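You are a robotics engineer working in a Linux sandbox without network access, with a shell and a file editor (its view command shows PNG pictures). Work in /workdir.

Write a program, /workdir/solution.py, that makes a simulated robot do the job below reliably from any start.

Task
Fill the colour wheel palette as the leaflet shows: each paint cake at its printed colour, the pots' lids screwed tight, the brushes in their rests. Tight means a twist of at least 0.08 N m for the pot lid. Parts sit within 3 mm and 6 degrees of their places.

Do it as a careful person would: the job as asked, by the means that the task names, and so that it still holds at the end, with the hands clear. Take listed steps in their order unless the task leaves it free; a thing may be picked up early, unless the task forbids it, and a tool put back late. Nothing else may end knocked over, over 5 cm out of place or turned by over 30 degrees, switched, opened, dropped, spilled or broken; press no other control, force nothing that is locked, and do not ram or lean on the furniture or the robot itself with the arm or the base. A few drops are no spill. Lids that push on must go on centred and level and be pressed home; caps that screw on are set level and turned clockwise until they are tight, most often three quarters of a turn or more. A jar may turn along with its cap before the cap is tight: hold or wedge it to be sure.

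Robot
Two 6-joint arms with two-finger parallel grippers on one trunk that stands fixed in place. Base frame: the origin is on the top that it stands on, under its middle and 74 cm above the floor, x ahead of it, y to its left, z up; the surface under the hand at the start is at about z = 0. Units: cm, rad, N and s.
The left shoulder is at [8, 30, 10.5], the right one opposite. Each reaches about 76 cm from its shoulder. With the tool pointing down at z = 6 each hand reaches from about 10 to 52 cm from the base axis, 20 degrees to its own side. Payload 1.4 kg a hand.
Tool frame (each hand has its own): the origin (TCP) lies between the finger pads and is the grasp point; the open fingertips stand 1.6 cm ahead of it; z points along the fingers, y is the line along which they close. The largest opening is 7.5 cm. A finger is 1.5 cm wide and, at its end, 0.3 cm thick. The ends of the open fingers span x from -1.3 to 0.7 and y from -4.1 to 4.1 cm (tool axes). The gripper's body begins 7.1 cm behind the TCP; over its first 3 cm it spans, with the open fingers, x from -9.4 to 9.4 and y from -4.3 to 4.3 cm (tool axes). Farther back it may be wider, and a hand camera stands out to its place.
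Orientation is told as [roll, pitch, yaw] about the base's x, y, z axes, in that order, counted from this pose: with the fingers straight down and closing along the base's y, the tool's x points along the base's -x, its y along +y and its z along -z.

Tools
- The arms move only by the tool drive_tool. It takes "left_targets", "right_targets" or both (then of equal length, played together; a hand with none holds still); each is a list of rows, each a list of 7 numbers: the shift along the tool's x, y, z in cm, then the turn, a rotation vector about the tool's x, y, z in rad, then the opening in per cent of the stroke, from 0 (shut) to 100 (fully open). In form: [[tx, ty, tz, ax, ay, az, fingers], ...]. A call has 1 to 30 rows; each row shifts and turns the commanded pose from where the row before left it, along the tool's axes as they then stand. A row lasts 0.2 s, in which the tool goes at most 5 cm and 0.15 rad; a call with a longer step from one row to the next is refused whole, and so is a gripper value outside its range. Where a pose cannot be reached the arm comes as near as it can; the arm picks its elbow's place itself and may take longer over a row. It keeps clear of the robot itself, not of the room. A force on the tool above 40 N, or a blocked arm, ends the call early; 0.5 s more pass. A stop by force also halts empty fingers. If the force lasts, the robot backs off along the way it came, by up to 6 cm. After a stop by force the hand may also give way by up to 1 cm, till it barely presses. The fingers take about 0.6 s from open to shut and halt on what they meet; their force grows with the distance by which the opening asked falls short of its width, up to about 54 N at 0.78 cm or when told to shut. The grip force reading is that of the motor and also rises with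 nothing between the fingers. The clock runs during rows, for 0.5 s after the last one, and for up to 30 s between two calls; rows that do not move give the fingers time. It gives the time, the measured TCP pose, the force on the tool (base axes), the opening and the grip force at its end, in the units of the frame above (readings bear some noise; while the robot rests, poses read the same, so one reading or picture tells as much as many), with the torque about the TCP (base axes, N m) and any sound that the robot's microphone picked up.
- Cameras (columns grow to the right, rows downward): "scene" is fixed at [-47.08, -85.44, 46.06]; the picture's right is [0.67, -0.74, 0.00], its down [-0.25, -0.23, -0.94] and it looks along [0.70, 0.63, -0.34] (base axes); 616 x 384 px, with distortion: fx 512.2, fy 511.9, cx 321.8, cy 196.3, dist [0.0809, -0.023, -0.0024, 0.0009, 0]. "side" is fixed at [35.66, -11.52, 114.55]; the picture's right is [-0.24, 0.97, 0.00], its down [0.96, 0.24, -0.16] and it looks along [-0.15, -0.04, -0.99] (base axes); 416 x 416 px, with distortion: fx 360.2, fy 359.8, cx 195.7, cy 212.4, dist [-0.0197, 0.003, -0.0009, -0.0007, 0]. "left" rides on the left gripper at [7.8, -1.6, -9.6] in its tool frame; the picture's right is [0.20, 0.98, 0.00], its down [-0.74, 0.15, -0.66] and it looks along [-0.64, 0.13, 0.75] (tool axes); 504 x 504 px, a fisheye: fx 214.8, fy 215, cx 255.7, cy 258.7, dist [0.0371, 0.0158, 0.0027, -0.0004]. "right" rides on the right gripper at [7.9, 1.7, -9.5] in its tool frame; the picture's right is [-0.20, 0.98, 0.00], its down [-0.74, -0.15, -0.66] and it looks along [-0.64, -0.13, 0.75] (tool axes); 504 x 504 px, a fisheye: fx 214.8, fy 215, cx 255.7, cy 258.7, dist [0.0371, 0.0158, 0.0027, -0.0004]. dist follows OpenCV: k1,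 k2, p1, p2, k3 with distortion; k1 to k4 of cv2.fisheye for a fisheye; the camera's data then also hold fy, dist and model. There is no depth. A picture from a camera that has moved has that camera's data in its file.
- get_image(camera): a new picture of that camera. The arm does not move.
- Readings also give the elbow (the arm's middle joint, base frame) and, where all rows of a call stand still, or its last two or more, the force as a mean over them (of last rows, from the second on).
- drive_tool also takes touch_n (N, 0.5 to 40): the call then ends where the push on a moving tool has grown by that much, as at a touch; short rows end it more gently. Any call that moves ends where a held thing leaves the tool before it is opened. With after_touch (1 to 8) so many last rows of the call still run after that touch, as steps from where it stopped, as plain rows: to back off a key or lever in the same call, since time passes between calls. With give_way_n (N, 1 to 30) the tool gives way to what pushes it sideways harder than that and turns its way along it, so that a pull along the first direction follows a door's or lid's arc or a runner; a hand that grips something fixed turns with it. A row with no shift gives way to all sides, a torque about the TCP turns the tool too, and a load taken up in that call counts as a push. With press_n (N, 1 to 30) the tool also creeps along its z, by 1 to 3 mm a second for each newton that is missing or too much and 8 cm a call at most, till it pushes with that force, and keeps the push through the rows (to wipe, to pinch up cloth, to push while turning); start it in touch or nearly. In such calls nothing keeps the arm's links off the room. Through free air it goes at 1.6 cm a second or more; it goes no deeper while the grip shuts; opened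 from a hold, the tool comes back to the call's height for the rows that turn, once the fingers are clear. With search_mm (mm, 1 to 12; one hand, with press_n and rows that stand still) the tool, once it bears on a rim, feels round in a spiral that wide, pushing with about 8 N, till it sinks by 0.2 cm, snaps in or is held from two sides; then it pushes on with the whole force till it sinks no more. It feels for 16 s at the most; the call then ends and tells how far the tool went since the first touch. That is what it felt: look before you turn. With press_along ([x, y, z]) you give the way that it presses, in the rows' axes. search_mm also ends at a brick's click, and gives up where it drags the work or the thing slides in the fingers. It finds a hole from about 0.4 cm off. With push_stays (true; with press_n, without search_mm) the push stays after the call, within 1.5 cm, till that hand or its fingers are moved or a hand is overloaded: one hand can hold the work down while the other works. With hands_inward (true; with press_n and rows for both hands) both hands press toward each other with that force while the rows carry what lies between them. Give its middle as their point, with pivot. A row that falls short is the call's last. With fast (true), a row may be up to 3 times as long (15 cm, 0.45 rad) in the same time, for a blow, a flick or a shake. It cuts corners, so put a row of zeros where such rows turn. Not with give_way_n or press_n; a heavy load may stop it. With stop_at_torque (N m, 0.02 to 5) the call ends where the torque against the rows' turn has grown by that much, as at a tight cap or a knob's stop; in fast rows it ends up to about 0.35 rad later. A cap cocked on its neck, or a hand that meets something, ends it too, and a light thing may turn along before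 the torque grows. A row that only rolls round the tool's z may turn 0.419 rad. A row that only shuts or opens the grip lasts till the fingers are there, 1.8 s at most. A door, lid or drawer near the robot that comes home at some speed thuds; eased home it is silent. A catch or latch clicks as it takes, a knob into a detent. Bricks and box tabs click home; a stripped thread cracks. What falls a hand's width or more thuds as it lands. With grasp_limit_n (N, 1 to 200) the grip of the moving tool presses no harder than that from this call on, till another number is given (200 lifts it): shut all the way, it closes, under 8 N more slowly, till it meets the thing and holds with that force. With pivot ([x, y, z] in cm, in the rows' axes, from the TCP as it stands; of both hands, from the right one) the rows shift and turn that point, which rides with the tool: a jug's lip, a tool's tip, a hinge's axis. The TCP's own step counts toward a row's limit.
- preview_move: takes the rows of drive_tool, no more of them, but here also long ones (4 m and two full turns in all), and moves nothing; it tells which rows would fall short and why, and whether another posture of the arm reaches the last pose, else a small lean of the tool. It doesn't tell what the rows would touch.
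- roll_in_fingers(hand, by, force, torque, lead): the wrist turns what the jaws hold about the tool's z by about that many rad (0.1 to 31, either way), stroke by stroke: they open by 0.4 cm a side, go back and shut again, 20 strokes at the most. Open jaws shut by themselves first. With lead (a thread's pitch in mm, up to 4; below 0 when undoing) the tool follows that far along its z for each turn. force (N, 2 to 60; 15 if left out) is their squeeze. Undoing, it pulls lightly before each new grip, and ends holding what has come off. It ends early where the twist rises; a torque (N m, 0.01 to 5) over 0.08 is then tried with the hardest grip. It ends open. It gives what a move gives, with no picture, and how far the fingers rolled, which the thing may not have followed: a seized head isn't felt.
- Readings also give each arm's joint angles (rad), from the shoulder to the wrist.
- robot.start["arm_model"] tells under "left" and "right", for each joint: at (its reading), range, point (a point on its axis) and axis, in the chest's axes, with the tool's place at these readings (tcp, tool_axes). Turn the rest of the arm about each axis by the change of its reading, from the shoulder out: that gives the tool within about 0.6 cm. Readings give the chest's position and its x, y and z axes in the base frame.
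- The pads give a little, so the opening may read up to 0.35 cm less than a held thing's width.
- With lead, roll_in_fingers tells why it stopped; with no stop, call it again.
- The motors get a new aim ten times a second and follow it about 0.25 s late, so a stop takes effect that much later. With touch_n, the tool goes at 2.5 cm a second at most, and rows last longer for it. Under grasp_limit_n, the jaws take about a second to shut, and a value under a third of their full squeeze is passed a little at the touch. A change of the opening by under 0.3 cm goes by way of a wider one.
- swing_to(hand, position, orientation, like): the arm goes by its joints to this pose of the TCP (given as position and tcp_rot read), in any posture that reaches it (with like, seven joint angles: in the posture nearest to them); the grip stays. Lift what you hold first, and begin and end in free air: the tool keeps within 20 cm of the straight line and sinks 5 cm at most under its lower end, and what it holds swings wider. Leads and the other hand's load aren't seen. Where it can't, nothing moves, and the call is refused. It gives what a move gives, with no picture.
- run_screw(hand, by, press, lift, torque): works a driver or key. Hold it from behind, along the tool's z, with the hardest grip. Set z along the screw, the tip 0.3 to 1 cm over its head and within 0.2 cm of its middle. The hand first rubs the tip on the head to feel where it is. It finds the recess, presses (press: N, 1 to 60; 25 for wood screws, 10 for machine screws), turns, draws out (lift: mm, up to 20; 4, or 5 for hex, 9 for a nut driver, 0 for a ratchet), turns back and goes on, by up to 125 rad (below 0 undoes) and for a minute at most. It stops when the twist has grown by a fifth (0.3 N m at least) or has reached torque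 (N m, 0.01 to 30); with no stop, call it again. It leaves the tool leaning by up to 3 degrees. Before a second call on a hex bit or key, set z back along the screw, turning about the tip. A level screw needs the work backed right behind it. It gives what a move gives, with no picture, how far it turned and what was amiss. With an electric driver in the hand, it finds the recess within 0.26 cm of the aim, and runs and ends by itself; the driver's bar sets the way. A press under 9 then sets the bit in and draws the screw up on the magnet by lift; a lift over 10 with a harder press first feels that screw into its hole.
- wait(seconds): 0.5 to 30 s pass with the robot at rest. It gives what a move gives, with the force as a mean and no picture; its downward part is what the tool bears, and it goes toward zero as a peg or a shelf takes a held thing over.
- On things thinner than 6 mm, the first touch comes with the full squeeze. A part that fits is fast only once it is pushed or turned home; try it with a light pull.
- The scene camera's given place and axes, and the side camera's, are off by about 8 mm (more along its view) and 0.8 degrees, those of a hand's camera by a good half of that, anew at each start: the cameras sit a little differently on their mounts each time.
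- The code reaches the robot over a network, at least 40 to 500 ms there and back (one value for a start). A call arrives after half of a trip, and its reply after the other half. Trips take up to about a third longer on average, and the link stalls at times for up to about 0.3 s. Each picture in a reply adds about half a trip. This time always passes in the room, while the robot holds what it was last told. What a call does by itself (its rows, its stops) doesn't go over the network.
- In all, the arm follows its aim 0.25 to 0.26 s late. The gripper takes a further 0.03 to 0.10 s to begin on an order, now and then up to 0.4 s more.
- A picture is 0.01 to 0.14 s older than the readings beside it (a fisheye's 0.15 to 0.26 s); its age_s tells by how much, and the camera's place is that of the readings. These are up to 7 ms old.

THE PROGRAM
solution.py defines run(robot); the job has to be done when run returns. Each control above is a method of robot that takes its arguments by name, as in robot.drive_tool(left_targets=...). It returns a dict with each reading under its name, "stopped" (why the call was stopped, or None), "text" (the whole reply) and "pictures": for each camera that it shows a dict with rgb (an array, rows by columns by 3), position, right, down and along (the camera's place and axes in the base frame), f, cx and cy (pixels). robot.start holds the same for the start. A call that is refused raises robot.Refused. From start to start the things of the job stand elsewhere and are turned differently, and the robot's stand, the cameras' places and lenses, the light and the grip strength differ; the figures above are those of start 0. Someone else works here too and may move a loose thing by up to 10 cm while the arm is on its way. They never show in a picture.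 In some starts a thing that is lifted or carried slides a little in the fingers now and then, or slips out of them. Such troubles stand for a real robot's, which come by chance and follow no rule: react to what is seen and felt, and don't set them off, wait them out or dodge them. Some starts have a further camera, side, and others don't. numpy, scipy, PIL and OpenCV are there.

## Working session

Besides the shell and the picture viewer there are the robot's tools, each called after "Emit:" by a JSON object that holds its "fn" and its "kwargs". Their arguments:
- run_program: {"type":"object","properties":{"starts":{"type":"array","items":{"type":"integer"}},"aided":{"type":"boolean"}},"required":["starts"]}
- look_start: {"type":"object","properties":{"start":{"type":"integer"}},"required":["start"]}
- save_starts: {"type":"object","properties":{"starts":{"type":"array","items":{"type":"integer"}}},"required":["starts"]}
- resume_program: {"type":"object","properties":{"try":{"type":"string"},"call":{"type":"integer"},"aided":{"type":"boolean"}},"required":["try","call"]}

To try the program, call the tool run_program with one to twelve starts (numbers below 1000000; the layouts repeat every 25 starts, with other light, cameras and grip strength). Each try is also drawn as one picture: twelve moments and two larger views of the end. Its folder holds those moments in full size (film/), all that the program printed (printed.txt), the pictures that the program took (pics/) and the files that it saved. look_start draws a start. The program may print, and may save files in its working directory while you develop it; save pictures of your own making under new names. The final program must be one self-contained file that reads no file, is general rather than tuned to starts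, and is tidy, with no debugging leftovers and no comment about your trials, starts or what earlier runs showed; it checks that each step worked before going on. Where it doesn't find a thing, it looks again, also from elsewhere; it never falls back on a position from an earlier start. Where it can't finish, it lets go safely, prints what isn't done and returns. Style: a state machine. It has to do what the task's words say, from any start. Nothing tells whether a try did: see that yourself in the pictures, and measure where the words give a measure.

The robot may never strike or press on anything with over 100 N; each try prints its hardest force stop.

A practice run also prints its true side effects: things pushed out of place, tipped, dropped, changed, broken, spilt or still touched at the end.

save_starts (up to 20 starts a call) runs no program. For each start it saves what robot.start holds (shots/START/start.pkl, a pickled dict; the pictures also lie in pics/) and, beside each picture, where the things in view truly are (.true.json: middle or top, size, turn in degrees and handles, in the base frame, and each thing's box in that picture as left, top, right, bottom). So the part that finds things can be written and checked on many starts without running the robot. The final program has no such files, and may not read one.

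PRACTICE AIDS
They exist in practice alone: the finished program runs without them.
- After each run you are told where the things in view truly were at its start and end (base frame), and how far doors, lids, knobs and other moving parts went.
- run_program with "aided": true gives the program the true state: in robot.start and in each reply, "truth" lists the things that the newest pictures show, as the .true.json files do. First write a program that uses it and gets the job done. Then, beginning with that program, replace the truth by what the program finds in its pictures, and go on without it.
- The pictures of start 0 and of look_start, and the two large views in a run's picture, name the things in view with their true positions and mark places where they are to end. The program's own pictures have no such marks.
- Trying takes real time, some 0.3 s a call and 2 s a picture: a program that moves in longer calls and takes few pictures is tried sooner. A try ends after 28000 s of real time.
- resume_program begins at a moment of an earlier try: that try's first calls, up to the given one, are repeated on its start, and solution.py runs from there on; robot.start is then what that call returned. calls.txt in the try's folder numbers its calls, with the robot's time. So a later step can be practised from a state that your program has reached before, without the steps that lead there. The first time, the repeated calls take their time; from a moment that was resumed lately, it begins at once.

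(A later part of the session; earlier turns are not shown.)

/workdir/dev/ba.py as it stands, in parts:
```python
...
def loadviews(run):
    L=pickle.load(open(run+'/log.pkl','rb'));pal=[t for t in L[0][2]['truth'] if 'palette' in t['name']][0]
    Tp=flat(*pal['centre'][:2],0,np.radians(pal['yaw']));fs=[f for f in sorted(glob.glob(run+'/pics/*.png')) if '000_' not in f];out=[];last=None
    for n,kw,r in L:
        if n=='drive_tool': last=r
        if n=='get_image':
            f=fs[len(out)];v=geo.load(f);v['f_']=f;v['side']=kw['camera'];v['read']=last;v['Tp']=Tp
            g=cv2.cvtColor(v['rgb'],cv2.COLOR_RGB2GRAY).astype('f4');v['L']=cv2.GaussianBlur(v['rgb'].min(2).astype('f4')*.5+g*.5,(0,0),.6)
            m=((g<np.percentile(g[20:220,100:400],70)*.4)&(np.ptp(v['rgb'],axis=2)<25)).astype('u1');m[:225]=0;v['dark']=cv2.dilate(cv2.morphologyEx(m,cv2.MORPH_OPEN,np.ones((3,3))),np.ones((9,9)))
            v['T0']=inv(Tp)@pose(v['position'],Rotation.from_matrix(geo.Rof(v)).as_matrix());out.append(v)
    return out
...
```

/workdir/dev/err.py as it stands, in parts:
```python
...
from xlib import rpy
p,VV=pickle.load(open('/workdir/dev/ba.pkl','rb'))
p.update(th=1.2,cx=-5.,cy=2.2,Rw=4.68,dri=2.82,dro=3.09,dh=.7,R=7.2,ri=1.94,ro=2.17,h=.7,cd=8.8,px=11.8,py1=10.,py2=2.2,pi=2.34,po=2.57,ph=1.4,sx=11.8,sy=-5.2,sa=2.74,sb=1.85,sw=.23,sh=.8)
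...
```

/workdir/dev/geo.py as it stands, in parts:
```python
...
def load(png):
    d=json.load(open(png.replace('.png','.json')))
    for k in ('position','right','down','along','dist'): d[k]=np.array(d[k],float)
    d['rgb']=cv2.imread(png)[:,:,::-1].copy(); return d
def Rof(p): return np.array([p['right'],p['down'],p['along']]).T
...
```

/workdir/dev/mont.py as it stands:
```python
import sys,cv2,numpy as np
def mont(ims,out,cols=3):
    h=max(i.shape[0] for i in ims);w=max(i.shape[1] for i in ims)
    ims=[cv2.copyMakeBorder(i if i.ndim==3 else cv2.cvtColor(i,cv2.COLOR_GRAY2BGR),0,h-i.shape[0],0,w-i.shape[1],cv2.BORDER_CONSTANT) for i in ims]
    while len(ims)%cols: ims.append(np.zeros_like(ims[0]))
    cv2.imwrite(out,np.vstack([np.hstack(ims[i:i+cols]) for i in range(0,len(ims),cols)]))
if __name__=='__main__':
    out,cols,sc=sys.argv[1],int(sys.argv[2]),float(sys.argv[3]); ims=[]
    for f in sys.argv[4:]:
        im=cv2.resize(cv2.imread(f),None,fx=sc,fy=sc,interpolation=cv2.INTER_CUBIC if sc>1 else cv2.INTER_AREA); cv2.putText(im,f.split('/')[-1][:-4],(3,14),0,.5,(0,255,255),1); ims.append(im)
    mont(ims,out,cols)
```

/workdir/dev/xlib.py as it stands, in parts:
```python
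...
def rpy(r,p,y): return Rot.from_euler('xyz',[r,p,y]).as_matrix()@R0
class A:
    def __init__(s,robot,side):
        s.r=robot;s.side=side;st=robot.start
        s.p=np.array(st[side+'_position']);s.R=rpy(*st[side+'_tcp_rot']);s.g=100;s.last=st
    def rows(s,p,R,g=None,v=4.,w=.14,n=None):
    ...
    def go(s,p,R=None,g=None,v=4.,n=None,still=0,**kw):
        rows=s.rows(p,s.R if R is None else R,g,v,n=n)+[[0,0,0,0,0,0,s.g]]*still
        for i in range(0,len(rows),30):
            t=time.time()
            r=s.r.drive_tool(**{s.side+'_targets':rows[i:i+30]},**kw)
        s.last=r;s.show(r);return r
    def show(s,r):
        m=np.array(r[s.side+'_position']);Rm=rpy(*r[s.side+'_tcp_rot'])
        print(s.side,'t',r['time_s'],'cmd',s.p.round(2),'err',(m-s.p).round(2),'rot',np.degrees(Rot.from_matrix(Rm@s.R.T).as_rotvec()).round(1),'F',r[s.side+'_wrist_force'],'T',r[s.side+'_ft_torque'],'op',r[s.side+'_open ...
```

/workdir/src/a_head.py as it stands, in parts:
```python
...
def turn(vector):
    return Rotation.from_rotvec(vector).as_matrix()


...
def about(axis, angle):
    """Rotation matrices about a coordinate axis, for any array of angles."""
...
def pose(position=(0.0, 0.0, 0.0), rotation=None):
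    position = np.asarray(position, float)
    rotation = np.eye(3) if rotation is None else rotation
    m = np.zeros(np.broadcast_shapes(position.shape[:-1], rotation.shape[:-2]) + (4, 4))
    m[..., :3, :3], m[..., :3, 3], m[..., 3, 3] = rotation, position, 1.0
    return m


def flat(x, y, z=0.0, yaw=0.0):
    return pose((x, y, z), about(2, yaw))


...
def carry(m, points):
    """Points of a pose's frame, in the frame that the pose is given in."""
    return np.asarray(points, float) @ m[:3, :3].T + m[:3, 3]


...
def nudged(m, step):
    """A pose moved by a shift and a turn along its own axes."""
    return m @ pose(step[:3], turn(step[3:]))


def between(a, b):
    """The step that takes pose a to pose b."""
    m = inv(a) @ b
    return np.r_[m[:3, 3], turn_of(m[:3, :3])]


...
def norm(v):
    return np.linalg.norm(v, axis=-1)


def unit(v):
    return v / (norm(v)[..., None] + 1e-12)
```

View /workdir/v/a.png

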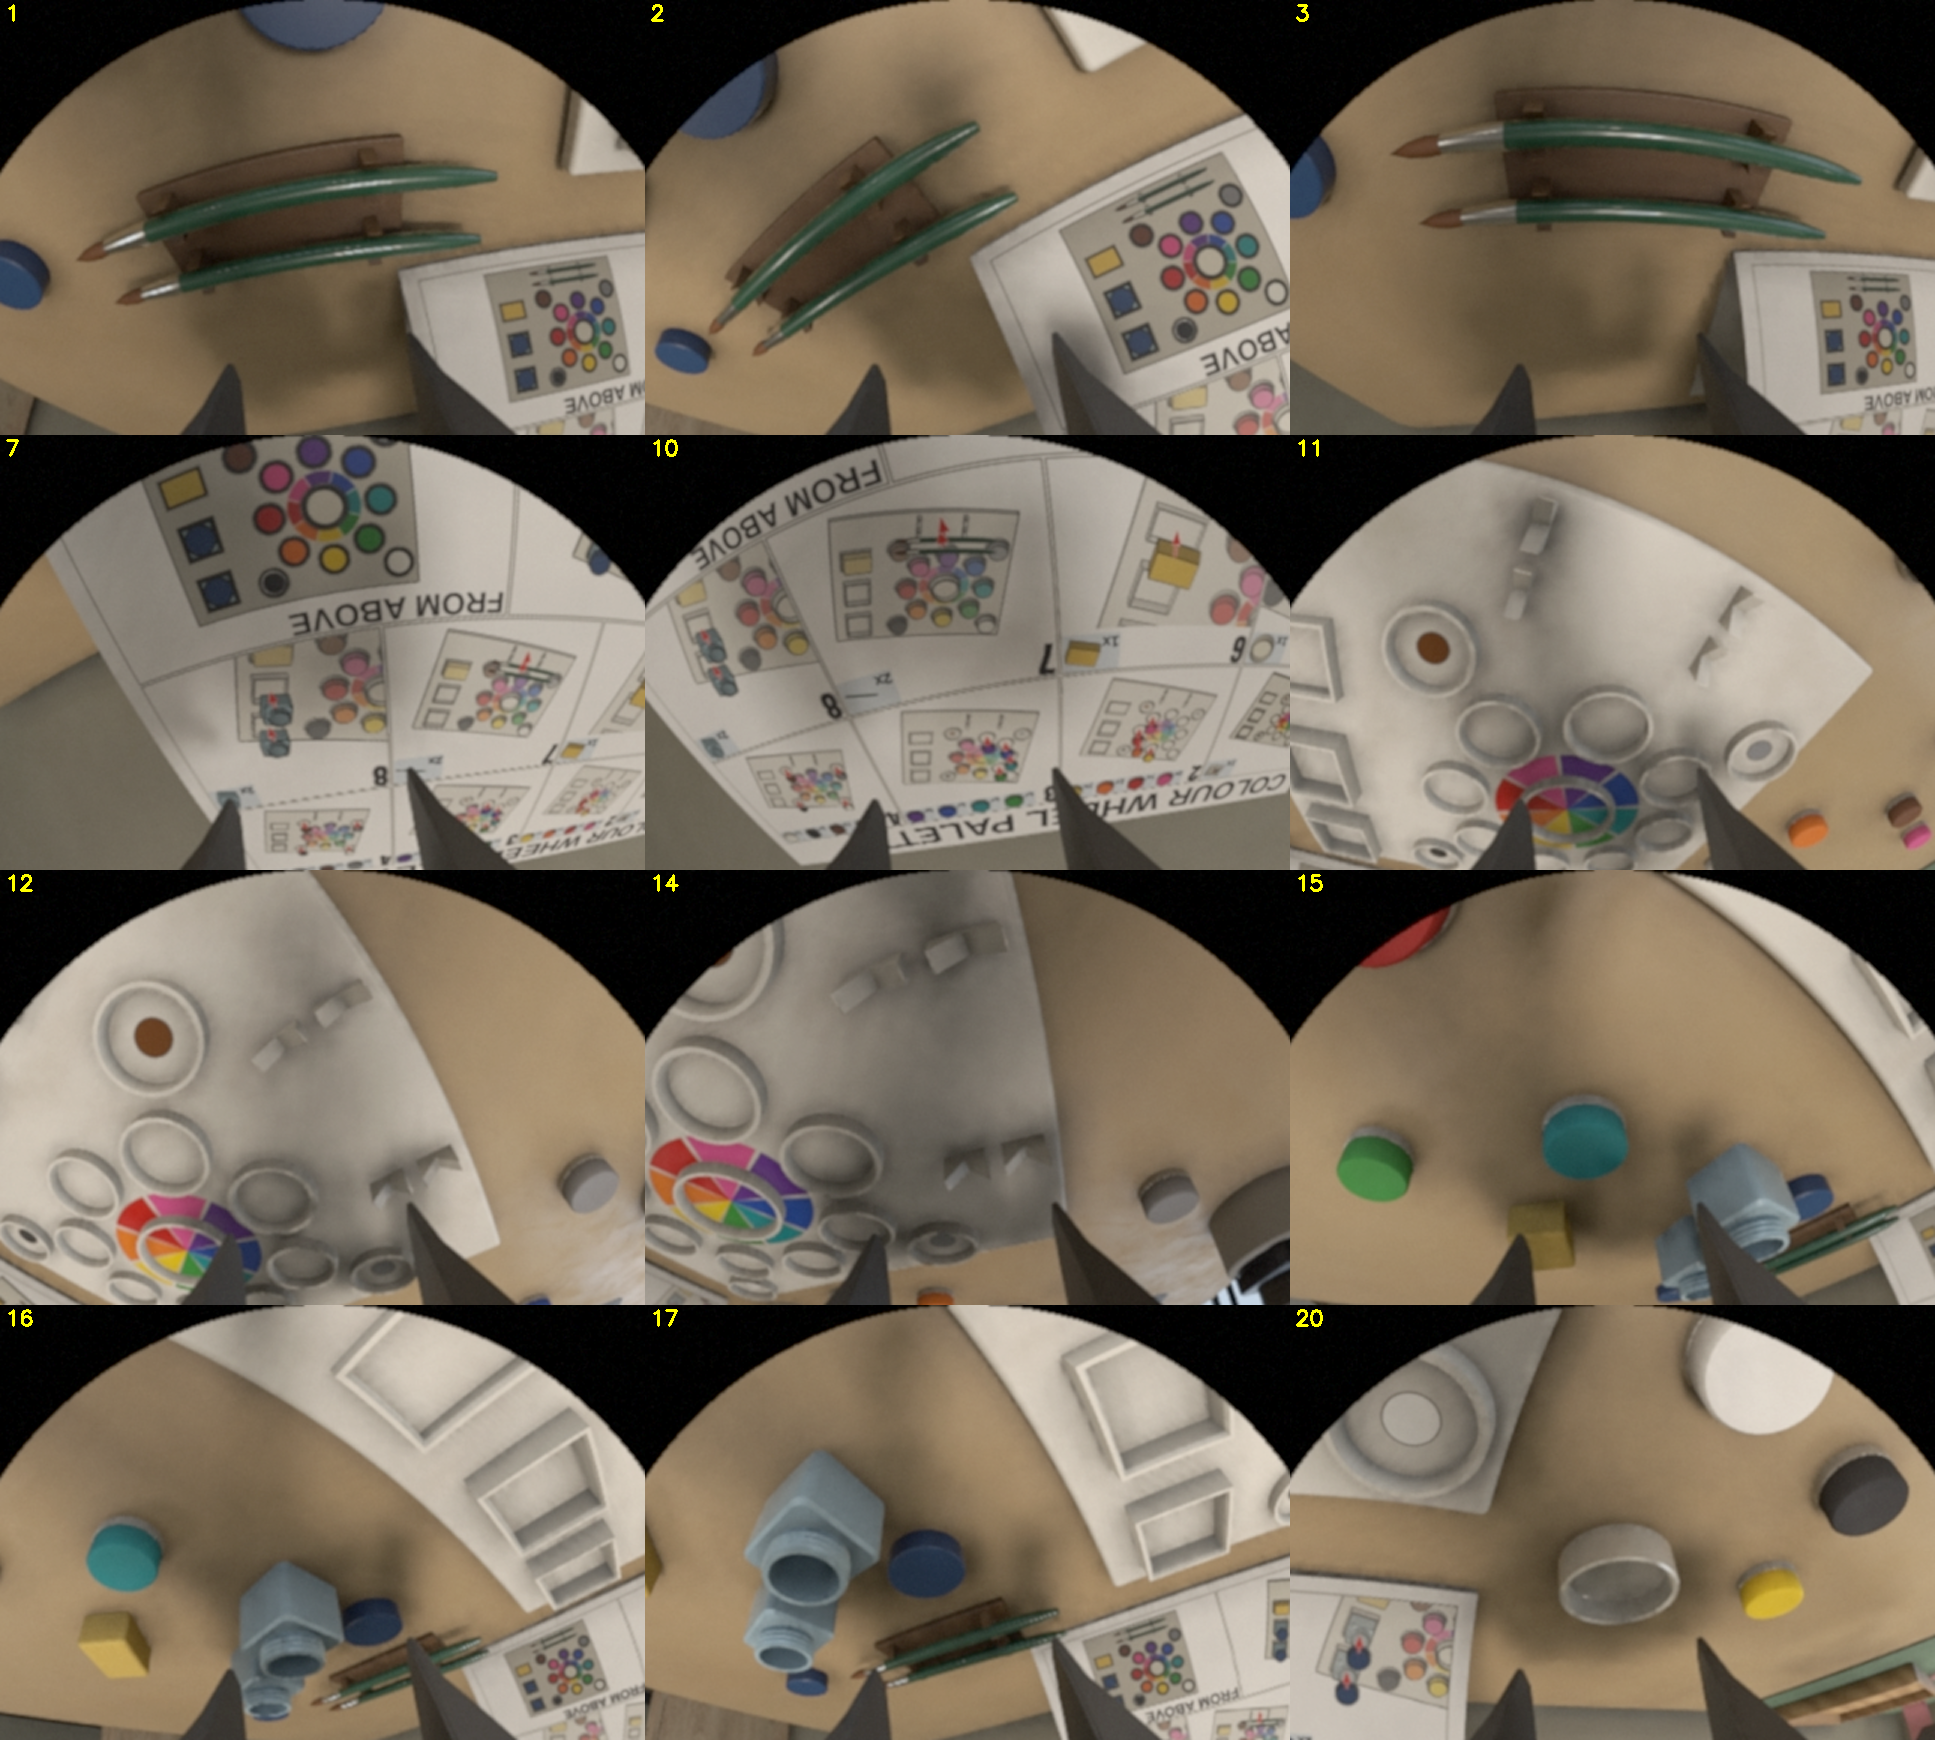

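```bash
cd /workdir; cat > src/b_shapes.py <<'EOF'

class Solids:
    """Prisms on rounded rectangles: (pose, half length, half width, corner radius, low, high)."""

    def __init__(self, items=()):
        self.items = list(items)
        sizes = np.array([item[1:] for item in self.items], float).reshape(-1, 5)
        frames = np.array([item[0] @ flat(0, 0, (item[4] + item[5]) / 2) for item in self.items])
        self.frames = frames.reshape(-1, 4, 4)
        self.half = np.c_[sizes[:, :2], (sizes[:, 4] - sizes[:, 3]) / 2]
        self.corner = sizes[:, 2]

    def gap_to(self, k, points):
        """Signed distance of points from the k-th solid."""
        local = np.abs((points - self.frames[k, :3, 3]) @ self.frames[k, :3, :3]) - self.half[k]
        x, y, z = local[..., 0] + self.corner[k], local[..., 1] + self.corner[k], local[..., 2]
        side = (np.hypot(np.maximum(x, 0), np.maximum(y, 0))
                + np.minimum(np.maximum(x, y), 0) - self.corner[k])
        return np.hypot(np.maximum(side, 0), np.maximum(z, 0)) + np.minimum(np.maximum(side, z), 0)

    def gap(self, points, limit=8.0):
        """Distance of points from the nearest solid, told up to the limit."""
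        listed = points.reshape(-1, 3)
        x, y, z = listed.T.copy()
        gaps = np.full(len(listed), limit)
        for k, frame in enumerate(self.frames):
            middle, reach = frame[:3, 3], np.abs(frame[:3, :3]) @ self.half[k] + limit
            near = np.flatnonzero((abs(x - middle[0]) < reach[0]) & (abs(y - middle[1]) < reach[1])
                                  & (abs(z - middle[2]) < reach[2]))
            if len(near):
                gaps[near] = np.minimum(gaps[near], self.gap_to(k, listed[near]))
        return gaps.reshape(points.shape[:-1])

    def hide(self, eye, points, margin=0.12):
        """Which points lie behind a solid, seen from the eye."""
        hidden = np.zeros(len(points), bool)
        far = norm(points - eye)
        rays = unit(points - eye)
        for k, frame in enumerate(self.frames):
            reach = norm(self.half[k]) + margin
            nearest = rays @ (frame[:3, 3] - eye)
            miss = norm(eye + rays * nearest[:, None] - frame[:3, 3])
            some = np.flatnonzero((miss < reach) & (nearest - reach < far) & ~hidden)
            if len(some):
                steps = nearest[some, None] + np.linspace(-reach, reach, int(reach * 5) + 3)
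                steps = np.minimum(steps, far[some, None] - 0.25)
                hidden[some] = self.gap_to(k, eye + rays[some, None] * steps[..., None]).min(1) < margin
        return hidden


def outline(a, b, corner, spacing=0.35):
    """Points round a rounded rectangle, with their outward normals."""
    points, normals = [], []
    arc = max(1, round(corner * math.pi / 2 / spacing))
    for quarter in range(4):
        ahead, aside = (a, b) if quarter % 2 == 0 else (b, a)
        spin = about(2, quarter * math.pi / 2)
        count = round(2 * (aside - corner) / spacing)
        for t in (np.arange(count) + 0.5) / max(count, 1):
            points.append(spin @ (ahead, (2 * t - 1) * (aside - corner), 0))
            normals.append(spin[:, 0])
        for angle in (np.arange(arc) + 0.5) / arc * math.pi / 2:
            normal = np.array([math.cos(angle), math.sin(angle), 0])
            points.append(spin @ ((ahead - corner, aside - corner, 0) + corner * normal))
            normals.append(spin @ normal)
    return np.array(points), np.array(normals)


class Shape:
    """The edges that a thing shows, and the room that it takes.

    An edge is a row of: point, direction, the side on which the thing lies, and the normal of a
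    face that has to look at the eye for the edge to show (or zero).
    """

    def __init__(self, bright=False):
        self.bright = bright
        self.lines = np.zeros((0, 4, 3))
        self.walls, self.solids = [], []

    def add(self, points, along, inward, facing=(0, 0, 0)):
        rows = np.stack(np.broadcast_arrays(points, along, inward, facing), -2)
        self.lines = np.concatenate([self.lines, rows.reshape(-1, 4, 3)])
        return self

    def top(self, a, b, corner, z, at=(0, 0), side=1, spacing=0.35):
        points, normals = outline(a, b, corner, spacing)
        return self.add(points + (*at, z), np.cross(UP, normals), -side * normals)

    def foot(self, a, b, corner, z, spacing=0.35):
        points, normals = outline(a, b, corner, spacing)
        return self.add(points + (0, 0, z), np.cross(UP, normals), UP, normals)

    def rim(self, a, b, corner, wall, z, at=(0, 0), spacing=0.5):
        self.top(a, b, corner, z, at, -1, spacing)
        return self.top(a + wall, b + wall, corner + wall, z, at, 1, spacing)

    def wall(self, a, b, corner, low, high):
        self.walls.append((*outline(a, b, corner, 0.05), np.arange(low + 0.2, high - 0.1, 0.25)))
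        return self

    def solid(self, a, b, corner, low, high, frame=None):
        self.solids.append((np.eye(4) if frame is None else frame, a, b, corner, low, high))
        return self

    def solids_at(self, place):
        return [(place @ item[0],) + item[1:] for item in self.solids]

    def edges(self, eye):
        """The edges that show from the eye, which is given in the thing's frame."""
        facing = self.lines[:, 3]
        rows = [self.lines[((unit(eye - self.lines[:, 0]) * facing).sum(1) > 0.1) | ~facing.any(1), :3]]
        for points, normals, heights in self.walls:
            seen = ((eye - points) * normals).sum(1) > 0
            for k in np.flatnonzero(seen != np.roll(seen, 1)):
                inward = unit(np.cross(UP, eye - points[k]))
                inward *= -np.sign(inward @ points[k])
                rows.append([(points[k] + z * UP, UP, inward) for z in heights])
        rows = np.concatenate(rows)
        if len(self.solids) > 1 and not self.bright:
            rows = rows[~Solids(self.solids).hide(eye, rows[:, 0], -0.1)]
        return rows


class Spindle(Shape):
    """A thin round thing along x, given by (x, radius) pairs, with marks across it."""

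    def __init__(self, profile, marks):
        super().__init__()
        self.profile, self.marks = np.array(profile), marks

    def radius(self, x):
        return np.interp(x, *self.profile.T)

    def edges(self, eye):
        axis, rows = np.array([1.0, 0, 0]), []
        toward = unit(eye * (0, 1, 1))
        across = np.cross(axis, toward)
        for x in np.arange(self.profile[0, 0] + 0.3, self.profile[-1, 0] - 0.3, 0.35):
            slope = (self.radius(x + 0.1) - self.radius(x - 0.1)) / 0.2
            rows += [(x * axis + s * self.radius(x) * across, axis + s * slope * across, -s * across)
                     for s in (1, -1)]
        for x, side in self.marks:
            for angle in np.linspace(-0.7, 0.7, 7):
                c, s = math.cos(angle), math.sin(angle)
                rows.append((x * axis + self.radius(x) * (c * toward + s * across),
                             c * across - s * toward, side * axis))
        return np.array(rows)

EOF
cat > src/d_vision.py <<'EOF'

# ------------------------------------------------------------------ pictures

class View:
    """A picture of a hand's camera, with the poses of the camera and the tool."""

    def __init__(self, picture, camera, tool, opening):
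        self.camera, self.tool, self.opening = camera, tool, opening
        self.focal = np.array([picture["f"], picture["fy"]], float)
        self.middle = np.array([picture["cx"], picture["cy"]], float)
        self.dist = np.asarray(picture["dist"], float)
        self.rgb = cv2.GaussianBlur(np.asarray(picture["rgb"], np.float32), (0, 0), 0.7)

    @property
    def eye(self):
        return self.camera[:3, 3]

    def pixels(self, points):
        local = (points - self.eye) @ self.camera[:3, :3]
        off = np.hypot(local[..., 0], local[..., 1]) + 1e-9
        angle = np.minimum(np.arctan2(off, local[..., 2]), 1.6)
        bent = angle * np.polyval(np.r_[self.dist[::-1], 1.0], angle ** 2)
        return self.middle + self.focal * local[..., :2] * (bent / off)[..., None]

    def colours(self, pixels):
        listed = np.asarray(pixels, np.float32).reshape(-1, 2)
        padded = np.resize(listed, (math.ceil(len(listed) / 512) or 1, 512, 2))
        found = cv2.remap(self.rgb, padded, None, cv2.INTER_CUBIC)
        return np.maximum(found.reshape(-1, 3)[:len(listed)], 0).reshape(pixels.shape[:-1] + (3,))

    def framed(self, points):
        pixels = self.pixels(points)
        size = self.rgb.shape[1::-1]
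        return ((norm(pixels - self.middle) < 0.48 * size[0]) & (pixels > 5).all(-1)
                & (pixels < np.subtract(size, 6)).all(-1))

    def shows(self, points, margin=0.15):
        """Which points lie in the picture and not behind the hand."""
        into_tool = inv(self.tool)
        eye = carry(into_tool, self.eye)
        rays = carry(into_tool, points) - eye
        inner = self.opening / 2 - margin
        shown = self.framed(points)
        for axis, level in ((0, FINGER_FRONT + margin), (1, inner), (1, -inner)):
            share = (level - eye[axis]) / np.where(rays[..., axis] == 0, 1e-9, rays[..., axis])
            x, y, z = np.moveaxis(eye + rays * share[..., None], -1, 0)
            finger = ((x < FINGER_FRONT + margin + 0.01) & (z < FINGER_END + margin)
                      & (x > np.interp(z, *FINGER_BACK) - margin) & (abs(y) > inner - 0.01)
                      & (abs(y) < inner + np.interp(z, *FINGER_THICK) + 2 * margin))
            body = (axis == 0) & (z < -4.0) & (abs(y) < 8.5)
            shown &= ~((finger | body) & (share > 0) & (share < 1))
        return shown


class Fit:
    """A pose found in a picture, with the share and number of its edges that the picture bears out."""

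    def __init__(self, place, share=0.0, count=0, spread=None):
        self.place, self.share, self.count = place, share, count
        self.spread = np.full(6, np.inf) if spread is None else spread


def edge_candidates(view, points, along, inward, reach, bright):
    """Steps in colour across each model edge: their distances and strengths, and the lines' normals."""
    pixels = view.pixels(points)
    tangent = unit(view.pixels(points + 0.02 * along) - pixels)
    normal = tangent[:, ::-1] * (1, -1)
    normal *= np.where(((view.pixels(points + 0.02 * inward) - pixels) * normal).sum(1) < 0, -1, 1)[:, None]
    offsets = np.arange(-reach - 1, reach + 3.1, 0.5)
    line = pixels[:, None] + offsets[:, None] * normal[:, None]
    colour = sum(view.colours(line + s * tangent[:, None]) for s in (-1.2, 0, 1.2)) / 3
    change = (colour[:, 2:] - colour[:, :-2]) / (colour[:, 1:-1].mean(2, keepdims=True) / 2
                                                 + colour.mean((1, 2), keepdims=True) / 2 + 20)
    level = change.mean(2)
    step = level if bright else np.hypot(level, 1.2 * norm(change - level[..., None]))
    before, here, after = step[:, :-6], step[:, 1:-5], step[:, 2:-4]
    peak = (here > before) & (here >= after) & (here > (0.012 if bright else 0.018))
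    distance = offsets[2:-6] + 0.25 * (before - after) / np.minimum(before - 2 * here + after, -1e-6)
    strength = peak * np.minimum(here / (0.06 if bright else 0.12), 1.0)
    if not bright:
        own = unit(np.median(colour[:, -4:], axis=(0, 1)) + 10)
        strength *= 0.25 + 0.75 * np.exp(-(norm(unit(colour[:, 6:-2] + 10) - own) / 0.2) ** 2)
    return pixels, normal, np.where(peak, distance, 0.0), strength


def fit_shape(view, shape, start, slack, blockers=None, reach=6.0, prior=None, margin=0.15):
    """Move a shape from its start till its edges lie on those of the picture.

    slack tells how far it may well be off the prior pose, along and about its own axes.
    """
    prior = start if prior is None else prior
    stiffness = np.diag(1.0 / np.square(slack))
    place, scales = start, [reach * 0.6 ** k for k in range(6) if reach * 0.6 ** k > 2.2] + [2.0, 2.0]
    for scale in scales:
        rows = shape.edges(carry(inv(place), view.eye))
        points = carry(place, rows[:, 0])
        shown = view.shows(points, margin) if margin is not None else view.framed(points)
        if blockers is not None:
            shown &= ~blockers.hide(view.eye, points)
        if shown.sum() < 10:
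            return Fit(start)
        rows, points = rows[shown], points[shown]
        pixels, normal, distance, strength = edge_candidates(
            view, points, rows[:, 1] @ place[:3, :3].T, rows[:, 2] @ place[:3, :3].T,
            math.ceil(scale), shape.bright)
        slope = np.stack([((view.pixels(points + 0.01 * axis) - pixels) * normal).sum(1) / 0.01
                          for axis in place[:3, :3].T], 1)
        jacobian = np.c_[slope, np.cross(rows[:, 0], slope)]
        astray, step = between(prior, place), np.zeros(6)
        for width in scale * np.array([0.7, 0.55, 0.45, 0.4]):
            left = distance - (jacobian @ step)[:, None]
            liking = strength * np.exp(-0.5 * (left / width) ** 2)
            best = liking.argmax(1), np.arange(len(left))
            left, liking = left.T[best], liking.T[best]
            weighted = jacobian.T * liking / width ** 2
            hessian = weighted @ jacobian + stiffness
            step += np.linalg.solve(hessian, weighted @ left - stiffness @ (astray + step))
        place = nudged(place, step)
    good = (abs(left) < 0.9) & (liking > 0.05)
    return Fit(place, good.mean(), int(good.sum()), np.sqrt(np.diag(np.linalg.inv(hessian))))


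def likeliest(view, shape, starts, blockers=None, keep=3, margin=0.15):
    """Of many like poses, those few that lay a shape's edges on the strongest steps in colour."""
    middle = starts[len(starts) // 2]
    rows = shape.edges(carry(inv(middle), view.eye))
    if blockers is not None:
        rows = rows[~blockers.hide(view.eye, carry(middle, rows[:, 0]))]
    rows = rows[::max(1, len(rows) // 250)]
    points, along, inward = np.einsum("kij,nrj->rkni", starts[:, :3, :3], rows)
    points = points + starts[:, None, :3, 3]
    pixels = view.pixels(points)
    normal = unit(view.pixels(points + 0.02 * along) - pixels)[..., ::-1] * (1, -1)
    normal *= np.sign(((view.pixels(points + 0.02 * inward) - pixels) * normal).sum(-1))[..., None]
    inside, outside = view.colours(pixels + 1.3 * normal), view.colours(pixels - 1.3 * normal)
    change = (inside - outside) / ((inside + outside).mean(-1, keepdims=True) / 2 + 20)
    step = np.clip((change.mean(-1) if shape.bright else norm(change) / 2) / 0.15, -0.5, 1)
    shown = view.shows(points, margin) if margin is not None else view.framed(points)
    score = (step * shown).sum(1) / (shown.sum(1) + 0.2 * len(rows) + 1)
    chosen = []
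    for k in np.argsort(-score):
        if all(norm(pixels[k] - pixels[j]).mean() > 3 for j in chosen):
            chosen.append(k)
            if len(chosen) == keep:
                break
    return starts[chosen]


def spread_round(place, **ranges):
    """Poses on a grid about a pose: x, y, z, yaw and so on, each as (farthest, step) in its axes."""
    axes = []
    for name in ("x", "y", "z", "roll", "pitch", "yaw"):
        farthest, step = ranges.get(name, (0, 1))
        axes.append(step * np.arange(-round(farthest / step), round(farthest / step) + 1))
    grid = np.array(list(itertools.product(*axes)), float)
    return place @ pose(grid[:, :3], turn(grid[:, 3:]))

EOF
cat > src/c_models.py <<'EOF'

# ------------------------------------------------------------------ the hand and the kit

FINGER_FRONT, FINGER_END = 0.65, 1.6
FINGER_THICK = ((-5.5, -3.6, -2.4, -1.4, 1.3, 1.6), (2.5, 1.68, 1.16, 0.72, 0.26, 0.22))
FINGER_BACK = ((-5.0, -2.4, -0.8, 0.6, 1.3, 1.6), (-9.0, -4.15, -2.5, -1.44, -0.7, -0.55))
FULL_OPENING = 7.5


def finger_shape(opening):
    """The outline of the open fingers; they are darker than what lies behind them."""
    shape = Shape(bright=True)
    for side in (1, -1):
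        outer = [(FINGER_FRONT, opening / 2 + np.interp(z, *FINGER_THICK), z) for z in (1.3, -1.4, -2.4, -3.6)]
        inner = [(x, opening / 2 + y, z) for x, y, z in
                 ((-0.62, 0.0, 1.3), (-1.44, 0.02, 0.6), (-2.5, 0.04, -0.8), (-4.15, 0.19, -2.4))]
        for line, outward in ((outer, side), (inner, -side)):
            line = np.array(line) * (1, side, 1)
            for a, b in zip(line, line[1:]):
                count = round(norm(b - a) / 0.25)
                shape.add(a + np.outer((np.arange(count) + 0.5) / count, b - a), unit(b - a), (0, outward, 0))
        shape.add([(0.5, side * (opening / 2 + 0.15), FINGER_END)] * 2, (0, 1, 0), (0.5, 0, 0.7))
    return shape


BOARD_HALF, BOARD_TOP = (16.5, 14.2), 1.2
WHEEL = np.array([-5.0, 2.2])
WHEEL_COLOURS = ("red", "orange", "yellow", "green", "teal", "blue", "purple", "pink")
WELLS = {name: WHEEL + 7.2 * np.array([math.cos(k * math.pi / 4), math.sin(k * math.pi / 4)])
         for k, name in enumerate(WHEEL_COLOURS)}
WELLS.update(black=WHEEL + (8.8, 8.8), white=WHEEL + (-8.8, 8.8),
             grey=WHEEL + (-8.8, -8.8), brown=WHEEL + (8.8, -8.8))
POT_SOCKETS = ((11.8, 10.0), (11.8, 2.2))
SPONGE_SOCKET = (11.8, -5.2)


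def palette_shape():
    shape = Shape(bright=True)
    points, normals = outline(BOARD_HALF[0] - 0.08, BOARD_HALF[1] - 0.08, 0.3, 0.8)
    shape.add(points + (0, 0, BOARD_TOP - 0.08), np.cross(UP, normals), -normals, -normals)
    shape.add(points + (0, 0, 0.08), np.cross(UP, normals), UP, normals)
    shape.top(4.68, 4.68, 4.68, BOARD_TOP, WHEEL, -1, 0.6)
    for name, well in WELLS.items():
        shape.rim(1.94, 1.94, 1.94, 0.23, BOARD_TOP + 0.7, well)
        if name in ("black", "brown"):
            shape.top(0.8, 0.8, 0.8, BOARD_TOP, well, -1)
    shape.rim(2.82, 2.82, 2.82, 0.27, BOARD_TOP + 0.7, WHEEL)
    for socket in POT_SOCKETS:
        shape.rim(2.34, 2.34, 0.05, 0.23, BOARD_TOP + 1.4, socket)
    shape.rim(2.74, 1.85, 0.05, 0.23, BOARD_TOP + 0.8, SPONGE_SOCKET)
    return shape


PALETTE = palette_shape()

EOF
cat > dev/lib.py <<'EOF'
import sys,glob,pickle,json,time; sys.path.insert(0,'/workdir/dev')
for _f in sorted(glob.glob('/workdir/src/[a-z]_*.py')): exec(compile(open(_f).read(),_f,'exec'))
import geo
from mont import mont
from xlib import rpy
np.set_printoptions(linewidth=200,suppress=True,precision=3)
def draw(v,items,box=None,s=2,gam=.8):
    x0,y0,x1,y1=box or (0,0,504,340)
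    im=cv2.resize((255*(np.clip(v.rgb,0,255)[max(y0,0):y1,max(x0,0):x1,::-1]/255)**gam).astype('u1'),None,fx=s,fy=s,interpolation=cv2.INTER_CUBIC)
    for sh,T in items:
        P=carry(T,sh.edges(carry(inv(T),v.eye))[:,0])
        for u in v.pixels(P): cv2.circle(im,tuple(((u-[max(x0,0),max(y0,0)]+.5)*s-.5).round().astype(int).tolist()),1 if s>=2 else 0,(0,0,255),-1)
    return im
def around(v,p,r=45):
    u=v.pixels(np.array(p,float)).astype(int); return (u[0]-r,u[1]-r,u[0]+r,u[1]+r)
def rawviews(run):
    L=pickle.load(open(run+'/log.pkl','rb'));fs=[f for f in sorted(glob.glob(run+'/pics/*.png')) if '/000_' not in f];out=[];last=None
    for n,kw,r in L:
        if n in('drive_tool','wait','roll_in_fingers'): last=r
        if n=='get_image':
            p=geo.load(fs[len(out)]);s=kw['camera']
            v=View(p,pose(p['position'],Rotation.from_matrix(geo.Rof(p)).as_matrix()),pose(last[s+'_position'],rpy(*last[s+'_tcp_rot'])),last[s+'_opening']);v.side=s;v.read=last;v.pic=p;out.append(v)
    return L[0][2],out
EOF
cat > dev/m1.py <<'EOF'
from lib import *
ALL={}
for run in ('005_start0','005_start4','005_start5','005_start10','006_start25'):
    st,V=rawviews('/workdir/runs/'+run);pal=[t for t in st['truth'] if 'palette' in t['name']][0];Tp=flat(*pal['centre'][:2],0,np.radians(pal['yaw']));out=[];t=time.time()
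    for v in V:
        S=likeliest(v,PALETTE,spread_round(Tp,x=(2.4,.3),y=(2.4,.3),yaw=(.06,.03)),margin=1.2)
        f=max((fit_shape(v,PALETTE,s,[2,2,1,.08,.08,.08],reach=9,margin=1.2) for s in S),key=lambda f:f.share);v.fit=f
        v.read_cam=v.camera;E=Tp@inv(f.place);v.camera=E@v.camera;v.tool=E@v.tool;out.append('%.2f/%d'%(f.share,f.count))
    print(run,round((time.time()-t)/len(V),2),' '.join(out));ALL[run]=(st['truth'],Tp,[{k:a for k,a in v.__dict__.items() if k not in('rgb','fit')}|{'share':v.fit.share,'count':v.fit.count} for v in V])
pickle.dump(ALL,open('all.pkl','wb'))
EOF
cd dev; python3 m1.py
```

```text
005_start0 0.48 0.79/576 0.92/626 0.85/422 0.91/696 0.86/199 0.87/693 0.91/779 0.88/731 0.84/337 0.86/643 0.84/639 0.83/659 0.86/638 0.86/700 0.82/378 0.86/648 0.74/387 0.67/274 0.74/639 0.70/137 0.79/711 0.70/481
005_start4 0.48 0.93/616 0.88/288 0.92/349 0.94/731 0.93/454 0.89/194 0.90/368 0.88/438 0.94/710 0.93/616 0.89/381 0.90/706 0.86/547 0.94/543 0.97/636 0.85/610 0.46/72 0.70/310 0.67/391 0.71/101 0.64/92 0.32/274
005_start5 0.47 0.87/629 0.94/614 0.90/701 0.89/596 0.88/634 0.88/477 0.87/531 0.89/672 0.88/589 0.90/649 0.93/581 0.87/649 0.84/338 0.89/301 0.89/576 0.89/598 0.79/566 0.78/312 0.79/199 0.72/679 0.80/384 0.75/201
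005_start10 0.5 0.88/541 0.92/558 0.94/562 0.90/554 0.95/568 0.95/566 0.89/620 0.90/530 0.91/426 0.88/533 0.88/698 0.92/541 0.84/591 0.92/608 0.89/493 0.87/641 0.87/161 0.71/160 0.75/182 0.72/128 0.81/386 0.70/286
006_start25 0.41 0.85/39 0.00/0 0.00/0 0.00/0 0.00/0 0.00/0 0.00/0 0.00/0 0.00/0 0.00/0 0.00/0 0.71/417 0.74/356 0.64/266 0.69/381 0.31/38 0.76/180 0.85/127 0.00/0 0.88/158 0.79/30
```

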